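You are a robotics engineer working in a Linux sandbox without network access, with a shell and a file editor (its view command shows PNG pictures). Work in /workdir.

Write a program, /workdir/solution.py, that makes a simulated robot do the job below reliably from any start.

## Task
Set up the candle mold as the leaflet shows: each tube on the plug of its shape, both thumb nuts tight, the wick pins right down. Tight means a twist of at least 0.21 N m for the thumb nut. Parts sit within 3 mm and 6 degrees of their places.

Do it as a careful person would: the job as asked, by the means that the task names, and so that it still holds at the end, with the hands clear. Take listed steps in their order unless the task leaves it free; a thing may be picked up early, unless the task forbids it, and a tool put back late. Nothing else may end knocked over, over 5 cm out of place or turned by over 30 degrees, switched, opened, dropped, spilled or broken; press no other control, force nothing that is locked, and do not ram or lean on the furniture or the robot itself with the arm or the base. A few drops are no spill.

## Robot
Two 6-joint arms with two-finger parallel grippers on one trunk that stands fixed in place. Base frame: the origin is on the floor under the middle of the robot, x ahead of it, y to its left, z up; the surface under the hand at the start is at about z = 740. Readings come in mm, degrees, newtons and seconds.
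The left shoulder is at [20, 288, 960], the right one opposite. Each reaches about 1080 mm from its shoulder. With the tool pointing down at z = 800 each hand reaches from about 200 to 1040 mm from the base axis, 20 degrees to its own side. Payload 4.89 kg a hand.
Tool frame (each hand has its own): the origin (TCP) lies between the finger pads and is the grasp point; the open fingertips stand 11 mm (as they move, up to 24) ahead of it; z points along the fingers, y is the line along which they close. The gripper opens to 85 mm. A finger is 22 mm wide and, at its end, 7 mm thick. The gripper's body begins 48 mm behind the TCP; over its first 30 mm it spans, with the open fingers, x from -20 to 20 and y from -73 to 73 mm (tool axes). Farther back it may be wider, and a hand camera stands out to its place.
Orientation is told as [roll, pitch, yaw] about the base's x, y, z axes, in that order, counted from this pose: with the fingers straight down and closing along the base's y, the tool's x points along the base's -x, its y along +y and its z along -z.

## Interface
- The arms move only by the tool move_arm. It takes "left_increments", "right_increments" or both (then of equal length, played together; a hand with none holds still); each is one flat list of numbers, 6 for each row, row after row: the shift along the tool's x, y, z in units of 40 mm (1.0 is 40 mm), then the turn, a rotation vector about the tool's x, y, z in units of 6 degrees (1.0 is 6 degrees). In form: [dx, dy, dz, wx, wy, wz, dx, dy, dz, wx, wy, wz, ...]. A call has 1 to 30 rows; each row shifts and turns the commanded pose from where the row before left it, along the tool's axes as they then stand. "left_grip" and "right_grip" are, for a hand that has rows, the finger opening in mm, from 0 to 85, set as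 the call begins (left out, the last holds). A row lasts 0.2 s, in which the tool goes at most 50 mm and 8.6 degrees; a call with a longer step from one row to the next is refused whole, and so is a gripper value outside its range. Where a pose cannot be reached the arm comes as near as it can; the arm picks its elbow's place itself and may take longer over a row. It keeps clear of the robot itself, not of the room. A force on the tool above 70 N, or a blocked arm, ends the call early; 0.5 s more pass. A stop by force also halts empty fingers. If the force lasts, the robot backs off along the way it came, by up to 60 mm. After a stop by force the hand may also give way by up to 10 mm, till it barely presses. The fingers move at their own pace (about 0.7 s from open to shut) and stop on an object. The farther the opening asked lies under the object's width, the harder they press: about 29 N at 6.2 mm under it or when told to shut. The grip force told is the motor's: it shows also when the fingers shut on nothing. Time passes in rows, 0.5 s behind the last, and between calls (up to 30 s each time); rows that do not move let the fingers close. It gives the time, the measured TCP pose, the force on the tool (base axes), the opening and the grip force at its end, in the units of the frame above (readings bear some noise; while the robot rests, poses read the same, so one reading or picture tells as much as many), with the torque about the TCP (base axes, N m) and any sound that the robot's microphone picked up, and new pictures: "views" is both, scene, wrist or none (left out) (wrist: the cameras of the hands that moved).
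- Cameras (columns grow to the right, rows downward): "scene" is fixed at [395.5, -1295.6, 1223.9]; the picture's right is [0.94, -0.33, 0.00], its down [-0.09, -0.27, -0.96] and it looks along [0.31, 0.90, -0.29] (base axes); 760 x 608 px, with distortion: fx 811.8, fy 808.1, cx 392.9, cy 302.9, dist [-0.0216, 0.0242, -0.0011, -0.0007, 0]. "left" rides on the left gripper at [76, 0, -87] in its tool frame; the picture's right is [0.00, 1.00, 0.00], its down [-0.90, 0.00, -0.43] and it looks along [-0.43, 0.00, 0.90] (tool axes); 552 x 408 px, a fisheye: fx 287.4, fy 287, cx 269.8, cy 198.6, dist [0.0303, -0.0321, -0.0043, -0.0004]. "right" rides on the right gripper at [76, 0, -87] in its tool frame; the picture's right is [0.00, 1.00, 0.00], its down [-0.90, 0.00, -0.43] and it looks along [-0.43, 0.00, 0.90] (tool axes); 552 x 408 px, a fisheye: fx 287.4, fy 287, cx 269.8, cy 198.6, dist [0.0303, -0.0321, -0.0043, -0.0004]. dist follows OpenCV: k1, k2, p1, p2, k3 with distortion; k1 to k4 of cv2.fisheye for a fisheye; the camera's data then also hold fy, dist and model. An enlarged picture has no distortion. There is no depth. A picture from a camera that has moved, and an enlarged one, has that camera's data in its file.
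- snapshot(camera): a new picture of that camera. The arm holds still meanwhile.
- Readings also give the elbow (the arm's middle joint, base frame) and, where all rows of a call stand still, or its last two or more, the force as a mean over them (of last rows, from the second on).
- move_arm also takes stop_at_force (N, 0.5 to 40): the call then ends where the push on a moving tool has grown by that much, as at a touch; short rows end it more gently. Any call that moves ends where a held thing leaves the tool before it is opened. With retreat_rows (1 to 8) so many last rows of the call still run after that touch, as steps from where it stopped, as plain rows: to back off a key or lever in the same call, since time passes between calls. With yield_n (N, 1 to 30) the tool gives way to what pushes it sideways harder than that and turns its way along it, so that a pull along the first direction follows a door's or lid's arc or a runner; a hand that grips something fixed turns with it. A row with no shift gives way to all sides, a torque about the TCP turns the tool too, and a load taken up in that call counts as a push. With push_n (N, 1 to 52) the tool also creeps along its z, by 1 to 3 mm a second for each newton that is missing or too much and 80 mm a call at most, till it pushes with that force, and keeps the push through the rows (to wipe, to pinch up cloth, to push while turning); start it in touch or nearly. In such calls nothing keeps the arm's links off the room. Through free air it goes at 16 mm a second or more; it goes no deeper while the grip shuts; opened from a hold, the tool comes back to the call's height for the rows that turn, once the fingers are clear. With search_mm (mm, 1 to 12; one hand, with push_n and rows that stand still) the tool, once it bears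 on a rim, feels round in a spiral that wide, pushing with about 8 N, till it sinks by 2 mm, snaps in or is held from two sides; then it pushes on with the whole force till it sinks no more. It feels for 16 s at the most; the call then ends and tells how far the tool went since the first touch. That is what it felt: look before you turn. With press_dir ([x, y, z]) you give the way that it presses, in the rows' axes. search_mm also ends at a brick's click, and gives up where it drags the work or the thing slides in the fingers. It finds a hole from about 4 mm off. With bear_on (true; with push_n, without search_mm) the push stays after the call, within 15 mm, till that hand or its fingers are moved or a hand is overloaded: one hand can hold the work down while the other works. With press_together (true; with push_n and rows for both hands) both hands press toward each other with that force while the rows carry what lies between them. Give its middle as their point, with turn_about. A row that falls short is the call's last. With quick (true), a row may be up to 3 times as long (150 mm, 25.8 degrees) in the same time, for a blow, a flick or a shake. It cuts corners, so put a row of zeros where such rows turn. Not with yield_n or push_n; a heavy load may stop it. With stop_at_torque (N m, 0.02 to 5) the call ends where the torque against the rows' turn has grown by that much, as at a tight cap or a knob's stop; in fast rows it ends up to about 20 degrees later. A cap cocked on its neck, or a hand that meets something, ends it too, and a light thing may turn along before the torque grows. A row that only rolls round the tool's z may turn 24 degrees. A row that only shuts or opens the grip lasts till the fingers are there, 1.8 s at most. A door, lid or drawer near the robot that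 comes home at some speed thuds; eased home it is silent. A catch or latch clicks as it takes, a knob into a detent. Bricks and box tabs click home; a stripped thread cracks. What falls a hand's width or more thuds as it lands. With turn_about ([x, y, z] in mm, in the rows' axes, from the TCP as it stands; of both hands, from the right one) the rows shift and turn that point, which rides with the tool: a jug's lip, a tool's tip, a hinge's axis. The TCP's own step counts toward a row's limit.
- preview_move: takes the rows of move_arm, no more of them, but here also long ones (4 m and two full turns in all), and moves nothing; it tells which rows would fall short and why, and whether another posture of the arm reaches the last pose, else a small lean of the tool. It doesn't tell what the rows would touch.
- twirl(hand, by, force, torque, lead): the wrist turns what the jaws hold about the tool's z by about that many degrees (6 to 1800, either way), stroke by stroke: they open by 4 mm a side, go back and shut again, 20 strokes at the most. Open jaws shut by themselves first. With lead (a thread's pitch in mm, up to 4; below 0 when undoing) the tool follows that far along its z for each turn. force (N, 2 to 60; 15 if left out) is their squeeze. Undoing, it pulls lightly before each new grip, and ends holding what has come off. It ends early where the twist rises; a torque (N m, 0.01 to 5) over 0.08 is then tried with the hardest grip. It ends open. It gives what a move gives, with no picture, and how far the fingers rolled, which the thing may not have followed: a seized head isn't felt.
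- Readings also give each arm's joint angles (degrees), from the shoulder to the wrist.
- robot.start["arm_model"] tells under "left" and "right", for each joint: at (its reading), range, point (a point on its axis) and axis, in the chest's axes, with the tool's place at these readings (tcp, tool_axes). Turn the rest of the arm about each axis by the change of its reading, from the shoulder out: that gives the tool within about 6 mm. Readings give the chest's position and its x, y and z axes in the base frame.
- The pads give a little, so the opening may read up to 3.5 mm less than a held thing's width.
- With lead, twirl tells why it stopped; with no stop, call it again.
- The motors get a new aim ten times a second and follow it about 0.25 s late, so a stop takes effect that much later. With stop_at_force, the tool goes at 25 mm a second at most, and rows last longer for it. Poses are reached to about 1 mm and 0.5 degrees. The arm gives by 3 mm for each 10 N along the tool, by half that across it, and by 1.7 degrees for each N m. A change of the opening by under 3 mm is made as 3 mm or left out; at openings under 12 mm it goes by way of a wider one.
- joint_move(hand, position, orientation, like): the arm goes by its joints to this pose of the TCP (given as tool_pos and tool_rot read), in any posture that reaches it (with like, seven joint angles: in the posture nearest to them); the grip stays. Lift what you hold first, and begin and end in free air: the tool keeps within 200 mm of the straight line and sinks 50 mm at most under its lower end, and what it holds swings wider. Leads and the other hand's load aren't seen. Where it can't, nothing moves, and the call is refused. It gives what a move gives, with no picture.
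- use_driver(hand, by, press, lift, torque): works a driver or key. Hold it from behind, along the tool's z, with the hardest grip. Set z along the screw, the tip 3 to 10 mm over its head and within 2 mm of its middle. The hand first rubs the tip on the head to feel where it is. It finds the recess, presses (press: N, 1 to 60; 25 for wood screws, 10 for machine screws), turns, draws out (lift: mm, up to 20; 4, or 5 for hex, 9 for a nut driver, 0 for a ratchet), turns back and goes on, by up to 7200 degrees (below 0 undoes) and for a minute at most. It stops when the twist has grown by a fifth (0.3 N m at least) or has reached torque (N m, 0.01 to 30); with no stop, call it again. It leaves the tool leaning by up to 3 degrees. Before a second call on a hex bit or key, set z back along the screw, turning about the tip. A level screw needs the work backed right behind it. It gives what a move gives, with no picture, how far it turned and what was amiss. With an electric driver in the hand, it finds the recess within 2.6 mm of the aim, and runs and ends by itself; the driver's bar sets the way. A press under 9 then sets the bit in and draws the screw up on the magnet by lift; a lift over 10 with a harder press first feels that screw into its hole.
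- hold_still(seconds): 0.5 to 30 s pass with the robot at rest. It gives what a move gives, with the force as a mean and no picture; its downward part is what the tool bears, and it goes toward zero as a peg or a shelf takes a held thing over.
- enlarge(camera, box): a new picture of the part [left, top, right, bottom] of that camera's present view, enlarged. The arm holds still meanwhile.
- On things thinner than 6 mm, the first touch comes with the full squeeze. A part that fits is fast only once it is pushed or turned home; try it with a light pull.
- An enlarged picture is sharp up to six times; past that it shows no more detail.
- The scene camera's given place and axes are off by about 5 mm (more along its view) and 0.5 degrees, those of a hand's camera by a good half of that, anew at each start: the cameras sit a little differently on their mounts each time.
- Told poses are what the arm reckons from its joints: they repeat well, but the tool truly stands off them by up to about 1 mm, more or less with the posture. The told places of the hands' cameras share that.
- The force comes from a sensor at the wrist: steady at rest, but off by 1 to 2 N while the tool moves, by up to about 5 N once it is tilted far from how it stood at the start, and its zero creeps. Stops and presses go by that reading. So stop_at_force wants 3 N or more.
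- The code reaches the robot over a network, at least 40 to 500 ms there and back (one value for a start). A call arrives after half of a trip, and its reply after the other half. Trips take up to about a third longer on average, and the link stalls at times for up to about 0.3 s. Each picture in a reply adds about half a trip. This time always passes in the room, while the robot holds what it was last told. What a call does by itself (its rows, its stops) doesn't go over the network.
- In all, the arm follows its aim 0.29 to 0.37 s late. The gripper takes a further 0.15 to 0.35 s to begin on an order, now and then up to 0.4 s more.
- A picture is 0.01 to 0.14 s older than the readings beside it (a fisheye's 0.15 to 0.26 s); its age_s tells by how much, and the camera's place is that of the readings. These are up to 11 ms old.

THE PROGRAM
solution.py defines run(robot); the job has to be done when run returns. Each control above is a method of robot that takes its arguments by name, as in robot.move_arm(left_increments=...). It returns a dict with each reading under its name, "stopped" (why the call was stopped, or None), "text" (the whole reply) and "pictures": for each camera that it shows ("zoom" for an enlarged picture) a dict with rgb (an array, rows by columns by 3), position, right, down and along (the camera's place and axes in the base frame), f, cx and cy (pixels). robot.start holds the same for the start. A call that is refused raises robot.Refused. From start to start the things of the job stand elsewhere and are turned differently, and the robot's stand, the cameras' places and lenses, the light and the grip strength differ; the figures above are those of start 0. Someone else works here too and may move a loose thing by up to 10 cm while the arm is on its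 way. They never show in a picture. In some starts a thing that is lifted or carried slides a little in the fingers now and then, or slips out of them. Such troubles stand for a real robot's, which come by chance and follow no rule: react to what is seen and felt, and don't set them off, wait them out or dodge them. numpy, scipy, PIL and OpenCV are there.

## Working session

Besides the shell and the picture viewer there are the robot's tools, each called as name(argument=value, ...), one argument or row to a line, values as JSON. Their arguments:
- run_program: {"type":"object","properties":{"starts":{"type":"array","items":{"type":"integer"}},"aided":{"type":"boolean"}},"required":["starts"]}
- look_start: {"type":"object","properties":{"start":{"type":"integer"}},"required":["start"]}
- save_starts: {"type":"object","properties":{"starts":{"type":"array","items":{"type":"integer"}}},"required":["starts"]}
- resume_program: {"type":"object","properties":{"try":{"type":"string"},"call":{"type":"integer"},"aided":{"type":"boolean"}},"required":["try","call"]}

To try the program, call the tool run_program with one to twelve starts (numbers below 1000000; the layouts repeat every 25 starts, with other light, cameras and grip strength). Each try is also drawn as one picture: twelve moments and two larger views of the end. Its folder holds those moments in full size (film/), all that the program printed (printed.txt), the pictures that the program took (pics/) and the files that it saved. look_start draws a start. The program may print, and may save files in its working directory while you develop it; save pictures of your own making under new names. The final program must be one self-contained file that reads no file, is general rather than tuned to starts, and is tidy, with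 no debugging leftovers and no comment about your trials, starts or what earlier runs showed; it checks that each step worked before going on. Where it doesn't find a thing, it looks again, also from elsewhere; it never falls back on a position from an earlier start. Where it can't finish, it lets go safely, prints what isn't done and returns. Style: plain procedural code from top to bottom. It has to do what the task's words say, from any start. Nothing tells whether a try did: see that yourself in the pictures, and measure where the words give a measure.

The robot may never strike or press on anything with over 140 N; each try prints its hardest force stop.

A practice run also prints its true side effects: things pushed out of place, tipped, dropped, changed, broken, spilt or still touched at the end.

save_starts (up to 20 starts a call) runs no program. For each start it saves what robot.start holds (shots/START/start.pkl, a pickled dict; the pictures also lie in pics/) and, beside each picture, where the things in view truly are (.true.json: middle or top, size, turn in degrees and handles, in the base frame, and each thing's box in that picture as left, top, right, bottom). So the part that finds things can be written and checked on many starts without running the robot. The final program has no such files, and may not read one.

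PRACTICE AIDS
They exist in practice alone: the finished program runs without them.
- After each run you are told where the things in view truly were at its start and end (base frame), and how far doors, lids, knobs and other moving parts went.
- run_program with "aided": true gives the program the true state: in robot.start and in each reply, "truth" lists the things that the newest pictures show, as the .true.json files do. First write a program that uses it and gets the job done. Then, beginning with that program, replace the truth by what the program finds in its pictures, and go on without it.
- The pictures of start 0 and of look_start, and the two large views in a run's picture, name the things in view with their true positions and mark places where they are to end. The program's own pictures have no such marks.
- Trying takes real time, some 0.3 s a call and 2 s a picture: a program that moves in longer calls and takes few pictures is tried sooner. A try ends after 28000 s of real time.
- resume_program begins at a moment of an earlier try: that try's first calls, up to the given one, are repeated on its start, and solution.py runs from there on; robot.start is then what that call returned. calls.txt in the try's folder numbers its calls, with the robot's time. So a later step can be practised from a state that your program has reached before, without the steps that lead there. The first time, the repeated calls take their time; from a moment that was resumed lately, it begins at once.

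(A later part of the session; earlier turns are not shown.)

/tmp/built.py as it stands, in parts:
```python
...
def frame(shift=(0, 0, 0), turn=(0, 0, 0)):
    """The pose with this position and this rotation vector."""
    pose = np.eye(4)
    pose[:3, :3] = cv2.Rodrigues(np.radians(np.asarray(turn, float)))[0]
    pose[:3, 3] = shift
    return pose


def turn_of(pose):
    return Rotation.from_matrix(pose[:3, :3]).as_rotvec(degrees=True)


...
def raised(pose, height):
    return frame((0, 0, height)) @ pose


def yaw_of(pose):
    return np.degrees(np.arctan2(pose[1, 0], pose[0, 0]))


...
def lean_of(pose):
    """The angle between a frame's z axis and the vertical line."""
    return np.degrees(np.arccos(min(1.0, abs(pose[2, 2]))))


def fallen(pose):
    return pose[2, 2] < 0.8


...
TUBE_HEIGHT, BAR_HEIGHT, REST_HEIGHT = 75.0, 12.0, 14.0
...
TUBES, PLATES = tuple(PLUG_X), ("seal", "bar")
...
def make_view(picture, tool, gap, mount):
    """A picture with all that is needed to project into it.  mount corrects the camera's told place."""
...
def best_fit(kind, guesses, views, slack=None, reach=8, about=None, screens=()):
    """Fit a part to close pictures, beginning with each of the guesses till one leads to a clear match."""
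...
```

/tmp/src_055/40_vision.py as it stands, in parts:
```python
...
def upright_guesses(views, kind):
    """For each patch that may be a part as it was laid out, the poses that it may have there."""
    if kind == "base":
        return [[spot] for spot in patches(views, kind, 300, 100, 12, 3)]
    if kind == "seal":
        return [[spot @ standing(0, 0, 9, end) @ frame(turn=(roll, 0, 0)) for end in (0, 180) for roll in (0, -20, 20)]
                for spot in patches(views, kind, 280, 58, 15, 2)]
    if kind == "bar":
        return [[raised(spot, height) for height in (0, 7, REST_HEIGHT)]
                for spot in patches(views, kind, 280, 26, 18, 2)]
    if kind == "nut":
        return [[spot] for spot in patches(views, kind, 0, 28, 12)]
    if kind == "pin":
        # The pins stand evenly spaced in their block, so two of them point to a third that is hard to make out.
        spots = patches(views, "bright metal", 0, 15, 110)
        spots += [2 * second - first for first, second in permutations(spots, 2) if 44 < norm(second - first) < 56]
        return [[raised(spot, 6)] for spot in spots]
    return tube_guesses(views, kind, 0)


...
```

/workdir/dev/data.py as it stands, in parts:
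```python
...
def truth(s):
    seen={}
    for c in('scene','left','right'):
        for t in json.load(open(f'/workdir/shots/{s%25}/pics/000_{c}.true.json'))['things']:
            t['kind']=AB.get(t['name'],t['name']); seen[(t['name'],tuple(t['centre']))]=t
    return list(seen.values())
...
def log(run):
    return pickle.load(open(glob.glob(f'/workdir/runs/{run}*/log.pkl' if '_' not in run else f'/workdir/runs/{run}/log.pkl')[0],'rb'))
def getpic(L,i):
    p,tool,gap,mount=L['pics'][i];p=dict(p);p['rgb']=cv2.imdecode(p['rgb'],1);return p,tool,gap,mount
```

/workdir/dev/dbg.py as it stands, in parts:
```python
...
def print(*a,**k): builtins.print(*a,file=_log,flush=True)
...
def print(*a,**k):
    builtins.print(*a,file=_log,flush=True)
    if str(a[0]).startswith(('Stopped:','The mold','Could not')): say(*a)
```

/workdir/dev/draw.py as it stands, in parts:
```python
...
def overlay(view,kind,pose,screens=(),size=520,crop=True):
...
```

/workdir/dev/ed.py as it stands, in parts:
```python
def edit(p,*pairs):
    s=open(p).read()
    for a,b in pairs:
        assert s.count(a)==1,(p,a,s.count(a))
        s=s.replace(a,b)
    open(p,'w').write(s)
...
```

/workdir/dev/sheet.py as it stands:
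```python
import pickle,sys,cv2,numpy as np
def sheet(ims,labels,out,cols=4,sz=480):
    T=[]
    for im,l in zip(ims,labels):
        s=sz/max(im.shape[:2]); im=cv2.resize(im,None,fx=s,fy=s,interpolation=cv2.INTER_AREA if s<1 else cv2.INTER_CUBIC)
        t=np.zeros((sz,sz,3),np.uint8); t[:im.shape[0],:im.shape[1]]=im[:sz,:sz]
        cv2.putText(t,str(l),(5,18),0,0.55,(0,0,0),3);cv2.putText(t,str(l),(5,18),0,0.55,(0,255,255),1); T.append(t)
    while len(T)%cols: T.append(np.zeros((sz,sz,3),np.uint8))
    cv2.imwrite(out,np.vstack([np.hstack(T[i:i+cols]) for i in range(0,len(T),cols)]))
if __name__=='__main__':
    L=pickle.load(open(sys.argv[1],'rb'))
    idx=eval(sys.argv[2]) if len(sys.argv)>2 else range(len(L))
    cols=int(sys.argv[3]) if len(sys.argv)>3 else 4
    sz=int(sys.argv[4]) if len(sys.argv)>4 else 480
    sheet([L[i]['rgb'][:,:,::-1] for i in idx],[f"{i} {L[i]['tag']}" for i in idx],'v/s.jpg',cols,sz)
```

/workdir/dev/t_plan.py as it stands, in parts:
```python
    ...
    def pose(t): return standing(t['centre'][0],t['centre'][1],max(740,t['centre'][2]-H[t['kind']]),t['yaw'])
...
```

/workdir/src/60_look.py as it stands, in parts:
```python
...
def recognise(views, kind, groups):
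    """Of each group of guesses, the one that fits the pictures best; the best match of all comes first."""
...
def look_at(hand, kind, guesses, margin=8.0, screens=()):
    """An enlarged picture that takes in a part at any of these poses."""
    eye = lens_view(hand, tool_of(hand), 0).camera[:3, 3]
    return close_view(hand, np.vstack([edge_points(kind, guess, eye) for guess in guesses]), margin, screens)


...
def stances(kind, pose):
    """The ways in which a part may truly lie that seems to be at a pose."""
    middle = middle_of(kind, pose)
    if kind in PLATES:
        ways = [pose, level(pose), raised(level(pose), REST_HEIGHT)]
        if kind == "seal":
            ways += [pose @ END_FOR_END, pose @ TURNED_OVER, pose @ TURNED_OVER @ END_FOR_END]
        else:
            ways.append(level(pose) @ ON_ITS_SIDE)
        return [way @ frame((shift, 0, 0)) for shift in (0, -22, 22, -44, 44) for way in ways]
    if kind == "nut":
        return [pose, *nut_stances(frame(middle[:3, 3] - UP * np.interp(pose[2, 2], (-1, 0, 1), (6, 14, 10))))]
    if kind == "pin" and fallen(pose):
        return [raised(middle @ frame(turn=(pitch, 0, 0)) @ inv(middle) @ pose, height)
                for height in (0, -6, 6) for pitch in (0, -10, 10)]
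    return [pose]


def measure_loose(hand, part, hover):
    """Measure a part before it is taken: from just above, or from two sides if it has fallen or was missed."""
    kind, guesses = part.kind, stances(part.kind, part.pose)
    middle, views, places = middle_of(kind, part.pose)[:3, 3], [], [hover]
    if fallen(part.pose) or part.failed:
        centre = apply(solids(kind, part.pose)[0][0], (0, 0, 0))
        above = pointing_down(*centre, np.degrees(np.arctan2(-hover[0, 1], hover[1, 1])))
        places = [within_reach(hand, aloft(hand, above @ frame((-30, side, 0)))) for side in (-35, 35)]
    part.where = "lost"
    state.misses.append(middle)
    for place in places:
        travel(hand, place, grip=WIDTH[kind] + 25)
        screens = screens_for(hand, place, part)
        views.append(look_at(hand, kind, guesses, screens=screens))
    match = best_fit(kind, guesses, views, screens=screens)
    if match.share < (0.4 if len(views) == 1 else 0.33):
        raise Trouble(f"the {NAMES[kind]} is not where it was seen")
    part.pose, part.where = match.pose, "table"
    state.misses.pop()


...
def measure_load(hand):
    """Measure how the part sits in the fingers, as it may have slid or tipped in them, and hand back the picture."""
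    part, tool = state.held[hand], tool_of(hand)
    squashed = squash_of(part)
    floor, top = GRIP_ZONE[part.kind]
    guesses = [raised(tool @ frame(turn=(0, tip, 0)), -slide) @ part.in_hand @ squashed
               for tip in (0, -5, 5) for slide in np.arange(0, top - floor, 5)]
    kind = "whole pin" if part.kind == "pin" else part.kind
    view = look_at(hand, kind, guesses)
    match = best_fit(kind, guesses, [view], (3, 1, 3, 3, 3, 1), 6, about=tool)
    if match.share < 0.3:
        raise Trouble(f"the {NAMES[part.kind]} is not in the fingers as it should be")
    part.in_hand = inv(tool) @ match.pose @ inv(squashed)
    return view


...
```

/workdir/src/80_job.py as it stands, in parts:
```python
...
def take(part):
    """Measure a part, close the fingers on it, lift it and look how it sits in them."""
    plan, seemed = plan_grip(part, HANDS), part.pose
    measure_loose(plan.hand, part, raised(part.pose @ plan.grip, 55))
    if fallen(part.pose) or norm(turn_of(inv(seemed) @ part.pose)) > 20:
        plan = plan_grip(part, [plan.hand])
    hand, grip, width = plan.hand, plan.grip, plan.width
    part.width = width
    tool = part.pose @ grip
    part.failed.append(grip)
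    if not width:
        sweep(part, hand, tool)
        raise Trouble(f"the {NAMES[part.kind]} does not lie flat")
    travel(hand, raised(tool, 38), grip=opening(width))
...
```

View /workdir/v/s.jpg

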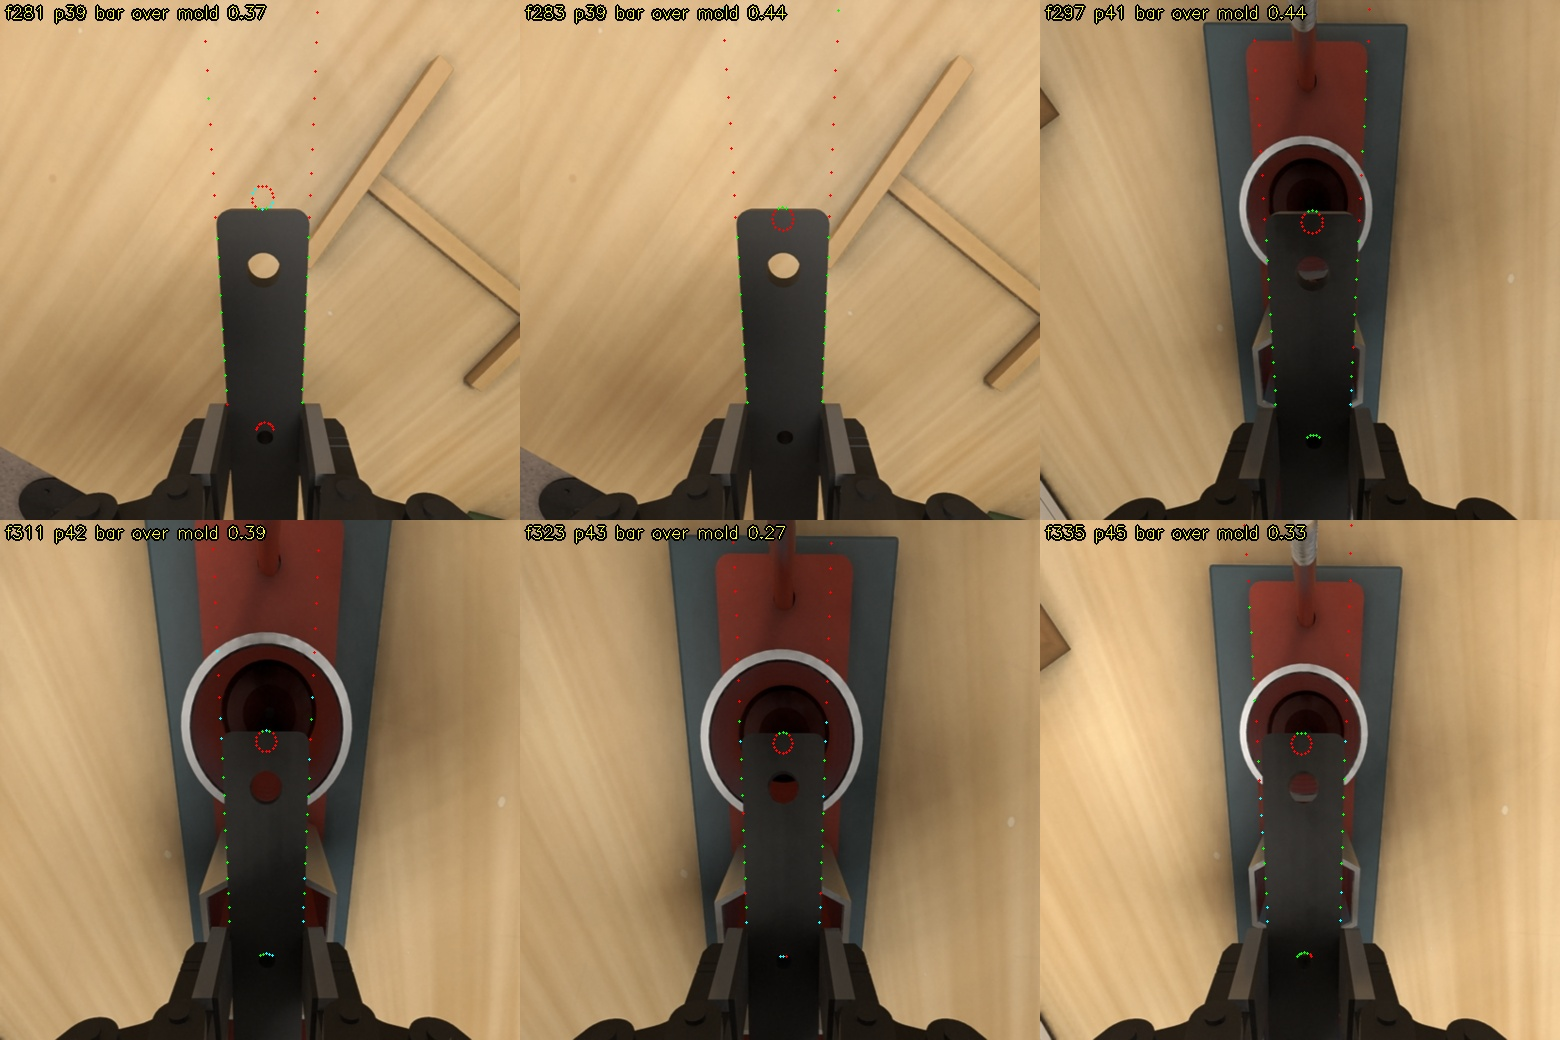

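```bash
cd /workdir && cat dev/t_rank.py | head -20; python3 - <<'EOF'
import sys;sys.path.insert(0,'dev')
from draw import *
L=log('059_start132')
for n,F in enumerate(L['fits'][:246]):
    if F['kind']=='bar' and n<230: print(n,F['views'],F['guess'][:3,3].round(),F['pose'][:3,3].round(),round(yaw_of(F['pose'])),round(F['share'],2))
EOF
grep -h "fit#.* bar pics\|fit#.* seal pics" runs/05[189]_*/log.txt | awk '{print $2, substr($5,1,3)}' | sort | uniq -c | tr '\n' ';'
```

```text
import sys;sys.path.insert(0,'dev')
from data import *
load(globals())
r,mk,pics=sys.argv[1],int(sys.argv[2]),eval(sys.argv[3])
L=log(r);vars(state).update(pickle.loads(L['marks'][mk]));state.surveys+=1
views=[make_view(*getpic(L,i)) for i in pics]
loose=[p for p in state.parts if p.where in('table','lost')]
for kind in (sys.argv[4:] or dict.fromkeys(p.kind for p in loose)):
    for m in recognise(views,kind,guesses_for(views,[p for p in loose if p.kind==kind]))[:12]:
        print(kind,round(m.share,2),middle_of(kind,m.pose)[:3,3].round(),'lean',lean_of(m.pose).round(),[round(fit(kind,m.pose,[v],(5,5,4,1,.5,1),8).share,2) for v in best_views(views,kind,m.pose)],[(round(shown(v,kind,m.pose),1),round(fit(kind,m.pose,[v],(5,5,4,1,.5,1),8).share,2)) for v in views if shown(v,kind,m.pose)>.5])
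117 [4] [ 868. -584.  740.] [ 866. -583.  740.] 131 0.52
118 [4] [ 868. -584.  747.] [ 873. -589.  745.] 131 0.53
119 [4] [ 868. -584.  754.] [ 874. -589.  750.] 131 0.53
120 [4] [ 866. -583.  740.] [ 865. -583.  741.] 131 0.52
121 [2] [ 866. -583.  740.] [ 863. -581.  739.] 131 0.5
122 [4] [ 850. -564.  740.] [ 847. -561.  740.] 131 0.45
123 [4] [ 850. -564.  747.] [ 841. -553.  743.] 131 0.44
124 [4] [ 850. -564.  754.] [ 834. -543.  749.] 131 0.48
125 [4] [ 834. -543.  749.] [ 833. -543.  748.] 131 0.49
126 [2] [ 834. -543.  749.] [ 829. -544.  745.] 131 0.54
      9 bar 0.2;     50 bar 0.3;     14 bar 0.4;      1 bar 0.5;      3 bar 0.6;     32 bar 0.7;    125 bar 0.8;    107 bar 0.9;     13 bar sha;      1 seal 0.2;      5 seal 0.3;      6 seal 0.4;     29 seal 0.5;     67 seal 0.6;     62 seal 0.7;     48 seal 0.8;      3 seal 0.9;
```

```bash
cd /workdir && cat > dev/t_shift.py <<'EOF'
import sys,time;sys.path.insert(0,'dev')
from draw import *
tot=0
for r in sorted(glob.glob('runs/05[189]_*'))[int(sys.argv[1])::2]:
    L=log(r[5:]);by={}
    for n,F in enumerate(L['fits']):
        if F['kind'] in('bar','seal','bar over mold') and len(F['slack'])==6 and tuple(F['slack']) in((3,1,3,3,3,1),(1.5,.5,1.5,1.5,1.5,.5)): by.setdefault(F['views'][0],[]).append(F)
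    for i,Fs in list(by.items())[:6]:
        v=make_view(*getpic(L,i));kind=Fs[0]['kind'].split()[0];tot+=1
        gs=[F['guess'] for F in Fs[::2]]
        old=best_fit(kind,gs,[v],(3,1,3,3,3,1),6,about=v.tool)
        if old.share>.75: continue
        new=best_fit(kind,[gs[0]@frame((s,0,0)) for s in range(-90,91,10) if s],[v],(3,1,3,3,3,1),6,about=v.tool)
        d=(inv(old.pose)@new.pose)[0,3]
        if new.share>old.share-.1 and abs(d)>3: print(r[5:],i,kind,f'{old.share:.2f} {new.share:.2f} {d:.0f}',flush=True)
print(tot)
EOF
(python3 dev/t_shift.py 0 > /tmp/s0.txt 2>&1 & python3 dev/t_shift.py 1 > /tmp/s1.txt 2>&1; wait); cat /tmp/s0.txt /tmp/s1.txt
```

```text
051_start94 48 bar 0.75 0.74 -70
059_start132 39 bar 0.44 0.91 -68
059_start132 41 bar 0.44 0.80 -68
103
103
```

```bash
cd /workdir && python3 - <<'EOF'
import sys;sys.path.insert(0,'dev')
from ed import *
edit('src/60_look.py',
('''for shift in (0, -22, 22, -44, 44) for way in ways]''','''for shift in sorted(range(-88, 89, 22), key=abs) for way in ways]'''),
('''    view = look_at(hand, kind, guesses)
    match = best_fit(kind, guesses, [view], (3, 1, 3, 3, 3, 1), 6, about=tool)
''','''    view, slack = look_at(hand, kind, guesses), (3, 1, 3, 3, 3, 1)
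    match = best_fit(kind, guesses, [view], slack, 6, about=tool)
    if kind in PLATES and match.share < 0.5:
        shifted = [match.pose @ frame((shift, 0, 0)) for shift in sorted(range(-90, 91, 10), key=abs)]
        match = best_fit(kind, shifted, [view], slack, 6, about=tool)
'''))
edit('src/40_vision.py',
('''        return [[raised(spot, height) for height in (0, 7, REST_HEIGHT)]
''','''        return [[spot @ frame((shift, 0, height)) for shift in (0, -22, 22) for height in (0, 7, REST_HEIGHT)]
'''))
edit('src/80_job.py',
('''    if fallen(part.pose) or norm(turn_of(inv(seemed) @ part.pose)) > 20:
''','''    change = inv(seemed) @ part.pose
    if fallen(part.pose) or norm(turn_of(change)) > 20 or norm(change[:3, 3]) > 20:
'''))
EOF
cat > dev/t_bar.py <<'EOF'
import sys,time;sys.path.insert(0,'dev')
from draw import *
for r in sorted(glob.glob('runs/05[189]_*'))[int(sys.argv[1])::2]:
    L=log(r[5:]);s=int(r.split('start')[1]);T=[t for t in truth(s) if t['kind']=='bar']
    if not T: continue
    c=np.array(T[0]['centre'])
    st=pickle.loads(L['marks'][min(L['marks'])]);vars(state).update(st)
    mk=sorted(L['marks'])[1];mounts=pickle.loads(L['marks'][mk])['mount']
    views=[]
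    for i in range(2,8):
        p,tool,gap,m=getpic(L,i);views.append(make_view(p,tool,gap,mounts['right' if i<6 else 'left']))
    ms=recognise(views,'bar',upright_guesses(views,'bar'))
    old=[p for p in pickle.loads(L['marks'][mk])['parts'] if p.kind=='bar'][0].pose
    out=f'{s} old {norm(old[:2,3]-c[:2]):.0f} new {norm(ms[0].pose[:2,3]-c[:2]):.0f} {ms[0].share:.2f}'
    Fs=[F for F in L['fits'] if F['kind']=='bar' and F['reach']==8 and F['slack'][0]==14]
    v=[make_view(*getpic(L,i)) for i in Fs[0]['views']]
    m=best_fit('bar',stances('bar',Fs[0]['guess']),v,screens=Fs[0]['screens'])
    print(out,f'close {norm(m.pose[:2,3]-c[:2]):.0f} {m.share:.2f}',end=' | ',flush=True)
EOF
(python3 dev/t_bar.py 0 > /tmp/s0.txt 2>&1 & python3 dev/t_bar.py 1 > /tmp/s1.txt 2>&1; wait); cat /tmp/s0.txt /tmp/s1.txt
```

```text
100 old 1 new 1 0.88 close 1 0.95 | 102 old 1 new 2 0.91 close 1 0.95 | 92 old 1 new 1 0.84 close 1 0.88 | 94 old 1 new 1 0.77 close 1 0.80 | 96 old 1 new 1 0.88 close 0 0.96 | 98 old 1 new 1 0.88 close 1 0.97 | 112 old 1 new 1 0.92 close 0 0.91 | 114 old 1 new 1 0.82 close 0 0.88 | 116 old 1 new 1 0.82 close 1 0.86 | 118 old 0 new 0 0.85 close 0 0.94 | 120 old 3 new 3 0.83 close 0 0.90 | 122 old 2 new 2 0.85 close 1 0.81 | 124 old 1 new 1 0.77 close 1 0.85 | 126 old 1 new 1 0.90 close 1 0.90 | 128 old 1 new 1 0.90 close 1 0.96 | 130 old 0 new 0 0.85 close 1 0.93 | 132 old 70 new 0 0.91 close 1 0.97 | 134 old 1 new 1 0.91 close 1 0.94 | 101 old 1 new 1 0.84 close 0 0.86 | 103 old 0 new 2 0.88 close 1 0.96 | 93 old 2 new 2 0.81 close 1 0.92 | 95 old 3 new 3 0.79 close 86 0.44 | 97 old 0 new 0 0.85 close 1 0.77 | 99 old 1 new 1 0.79 close 1 0.85 | 113 old 2 new 2 0.84 close 1 0.90 | 115 old 0 new 1 0.86 close 0 0.93 | 117 old 2 new 2 0.86 close 1 0.82 | 119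 old 0 new 0 0.82 close 1 0.86 | 121 old 1 new 1 0.92 close 1 0.98 | 123 old 1 new 1 0.88 close 0 0.96 | 125 old 1 new 1 0.88 close 1 0.91 | 127 old 1 new 1 0.91 close 1 0.94 | 129 old 1 new 1 0.79 close 3 0.91 | 131 old 1 new 1 0.81 close 1 0.87 | 133 old 4 new 4 0.76 close 1 0.92 | 135 old 4 new 3 0.91 close 1 0.96 | 
```

```bash
cd /workdir && grep -A9 "== mark.* bar" runs/051_start95/log.txt | head -24 | cut -c1-170; python3 - <<'EOF'
import sys;sys.path.insert(0,'dev')
from draw import *
L=log('051_start95')
Fs=[F for F in L['fits'] if F['kind']=='bar' and F['reach']==8 and F['slack'][0]==14]
v=[make_view(*getpic(L,i)) for i in Fs[0]['views']]
m=best_fit('bar',stances('bar',Fs[0]['guess']),v,screens=Fs[0]['screens'])
print(m.pose[:3,3],yaw_of(m.pose),lean_of(m.pose),m.share)
sheet([overlay(v[0],'bar',m.pose,crop=False)],['x'],'v/s.jpg',1,520)
EOF
```

```text
== mark 129 bar t=288 real=475
bar grip 3.3 right 24.0 [ 944.54 -524.2   777.88 -178.86    0.58 -175.43]
    fit#245 bar pics[37] share 0.42 [ 986.48 -505.65  752.16   90.03    0.09    5.36] d [43.03 15.66  0.53 91.18  0.65  0.8 ]
bar grip 164.9 right 0 [ 954.65 -487.54  772.16  180.      0.   -174.64]
    t314 move_arm right {'stop_at_force': 8, 'right_grip': 0.0} [954.3, -487.8, 789.8] F [-0.7, 0.2, 1.0] M [-0.02, -0.08, 0.01] gap 0.0 31.2 stopped in row 15 (right han
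  TROUBLE t314 n135 stopped in row 15 (right hand): the force on the tool changed by as much as was asked; the commanded pose now lies on th
    t315 move_arm right {'right_grip': 12.0} [954.2, -487.9, 790.2] F [-0.3, -0.3, 0.9] M [-0.03, -0.06, 0.02] gap 12.2 0.3 
== mark 138 bar t=319 real=512
bar grip 165.1 right 0 [ 954.65 -487.54  772.16  180.      0.     95.36]
    fit#276 bar pics[38, 39] share 0.68 [ 945.15 -510.09  754.03    0.04    0.39    4.24] d [-41.56   1.81   0.55 -89.98  -1.12  -0.3 ]
bar grip 3.6 right 24.0 [ 945.33 -510.09  780.41  179.96   -0.39 -175.76]
    t341 move_arm right {'right_grip': 0.0} [944.8, -510.3, 780.9] F [-0.4, 0.3, 0.1] M [-0.04, -0.07, -0.01] gap 24.0 38.1 
    fit#287 bar pics[40] share 0.89 [ 942.9  -510.64  900.6    -0.05   -0.36    4.44] d [-0.52  0.06 -0.02  0.05 -0.76  0.14]
  in hand [   0.52    0.06   26.4  -179.95    0.76  179.86] gap 24.0 39.0
    fit#289 base pics[41] share 0.97 [ 769.48 -127.98  739.97   -0.07    0.06  -77.36] d [ 1.95 -1.07 -0.03 -0.07  0.06  0.16]
    fit#292 bar pics[42] share 0.86 [ 769.77 -128.55  879.04   -0.15    0.19  103.1 ] d [-0.4  -0.26 -0.17 -0.31 -0.15  0.06]
  in hand [  0.91  -0.2   26.58 179.74   0.91 179.8 ] gap 24.0 39.1
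[ 856.66 -518.14  752.53] 5.479547786953215 89.6519276839799 0.440595384327491
```

View /workdir/v/s.jpg

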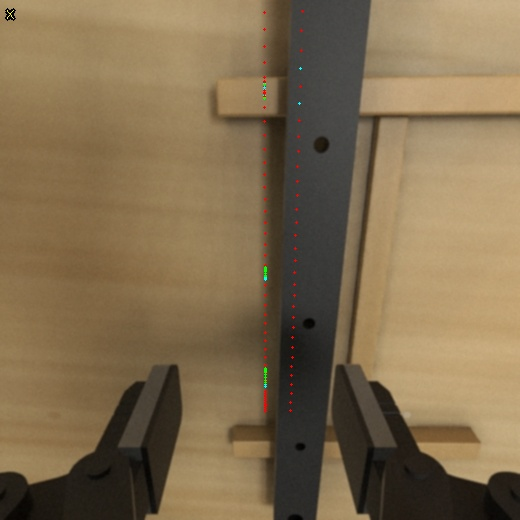

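```bash
cd /workdir && python3 - <<'EOF'
import glob,re,collections,numpy as np
D=collections.defaultdict(list)
for f in sorted(glob.glob('runs/04[5-9]_*/log.txt')+glob.glob('runs/05*_*/log.txt')):
    L=open(f).read().split('\n')
    for i,l in enumerate(L[:-6]):
        m=re.match(r'(\w+) grip ',l);n=re.search(r'pics\[(.*?)\] share (\S+)',L[i+1])
        if m and n:
            nxt=' '.join(L[i+2:i+6]);ok='TROUBLE' not in nxt
            D[m[1] if m[1] not in('round','hex','square') else 'tube',len(n[1].split(','))].append((float(n[2]),ok))
for k in sorted(D):
    v=sorted(D[k]);print(k,len(v),' '.join(f"{s:.2f}{'' if ok else '!'}" for s,ok in v if s<.62)[:330])
EOF
```

```text
('bar', 1) 62 0.42! 0.55 0.60
('bar', 2) 17 0.18! 0.61!
('nut', 1) 121 0.56! 0.58 0.60 0.60 0.61
('nut', 2) 52 0.00! 0.00! 0.00! 0.01! 0.02! 0.40 0.45! 0.47 0.49! 0.49 0.49 0.50 0.52 0.54 0.56! 0.58! 0.59! 0.60! 0.60! 0.60! 0.61
('pin', 1) 165 0.47 0.52 0.54 0.54 0.57 0.59 0.60 0.60 0.60 0.60 0.61 0.61
('pin', 2) 24 0.04! 0.30! 0.60 0.61! 0.61!
('seal', 1) 61 
('seal', 2) 9 0.51! 0.55! 0.56! 0.56 0.58!
('tube', 1) 182 0.00! 0.01! 0.01! 0.01! 0.02! 0.02! 0.07! 0.07!
('tube', 2) 23 0.26! 0.61
```

```bash
cd /workdir && python3 - <<'EOF'
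import sys;sys.path.insert(0,'dev')
from ed import *
edit('src/60_look.py',
('''    if match.share < (0.4 if len(views) == 1 else 0.33):
''','''    if match.share < (0.33 if len(views) > 1 else 0.48 if kind in PLATES else 0.4):
'''))
EOF
dev/lg.sh 059_start134 'TROUBLE' 16 10 | cut -c1-170; dev/lg.sh 059_start124 'TROUBLE' 14 5 | cut -c1-170;  python3 dev/build.py dev/dbg.py dev/e1.py
```

```text
 in hand [0.89 -0.05 24.78 -178.37 6.71 0.33] gap 50.8 33.7
 trued [-0.55 -0.51 134.07 -0.02 0.44 179.82]
 t194 right {'saf': 5} [692.6, -105.8, 893.7] F [0.9, 0.6, -2.0] M [-0.07, 0.14, -0.02] gap 50.8 33.9 S2 
 t200 right {'push_n': 4} [692.6, -107.0, 885.8] F [0.7, -3.7, 0.5] M [-0.01, 0.27, 0.43] gap 50.8 34.7 
 fit#237 seal pics[24] share 0.30 [694.41 -106.86 860.3 0.13 -2.1 165.02] d [0.25 -0.05 -0.79 -0.06 -1.99 0.1 ]
 in hand [1.23 -0.03 25.54 -178.44 8.7 0.29] gap 50.8 34.7
 trued [-0.31 -0.81 124.35 0.31 0.36 -179.44]
 t205 right {'saf': 5} [691.9, -106.7, 877.6] F [0.6, -3.8, -2.5] M [-0.19, 0.03, 0.3] gap 50.8 34.0 S3 
 t211 right {'push_n': 4} [692.0, -106.5, 871.2] F [0.0, -8.1, 2.2] M [-0.08, 0.37, 0.59] gap 50.8 33.5 
 fit#248 seal pics[25] share 0.26 [694.78 -106.8 845.59 0.68 -1.93 164.96] d [-0.07 -0.08 -0.18 0.06 -2.03 0.33]
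 TROUBLE t211 n77 the seal is not in the fingers as it should be
 t213 right {'saf': 6} [692.1, -106.4, 870.6] F [-1.9, -5.4, -0.1] M [-0.08, 0.13, 0.31] gap 50.8 33.5 S2 
 t217 right {'right_grip': 70.0} [692.0, -106.4, 864.8] F [0.5, 0.2, 0.6] M [-0.02, 0.09, -0.02] gap 69.9 0.1 
== mark 83 seal t=221 real=326
seal grip -1.9 left 58.0 [694.72 -106.35 854.38 -179.57 0.1 164.58]
 fit#262 seal pics[26] share 0.76 [695.41 -104.87 756.29 0. 0.19 164.63] d [-0.1 -2.34 -83.37 -0.43 0.09 0.05]
== mark 169 nut t=397 real=516
nut grip 0.0 right 29.0 [708.73 -234.46 768.04 179.99 -0.02 -180. ]
 fit#320 nut pics[43] share 0.67 [708.67 -233.73 740.27 -0.01 0.01 -0. ] d [-0.04 0.73 0.43 -0.02 -0.01 -0. ]
 t413 right {'right_grip': 0.0} [708.3, -234.5, 768.6] F [-0.2, 0.1, -0.4] M [-0.01, -0.02, -0.01] gap 0.0 16.4 
 t414 right {'right_grip': 41.0} [708.3, -234.5, 768.6] F [-0.1, 0.3, -0.1] M [-0.02, -0.02, -0.01] gap 40.8 0.1 
 TROUBLE t414 n176 the fingers did not close on the thumb nut
== mark 178 nut t=419 real=541
nut grip 0.1 right 29.0 [708.68 -233.72 768.47 -180. -0.02 -150. ]
 fit#370 nut pics[44, 45] share 0.02 [709.71 -223.39 754.44 90.02 0. -30.24] d [1.04 10.34 14.17 90.04 -0.01 -30.24]
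 TROUBLE t424 n182 the thumb nut is not where it was seen
== mark 184 nut t=428 real=552
 found nut:table nut:table pin:table pin:table pin:table
nut grip 0.0 left 29.0 [626.42 -223.72 768.2 179.99 -0.04 135. ]
 fit#610 nut pics[52, 53] share 0.81 [626.48 -221.05 740.96 0.05 0.09 0. ] d [0.07 2.66 0.95 0.01 0.07 0. ]
```

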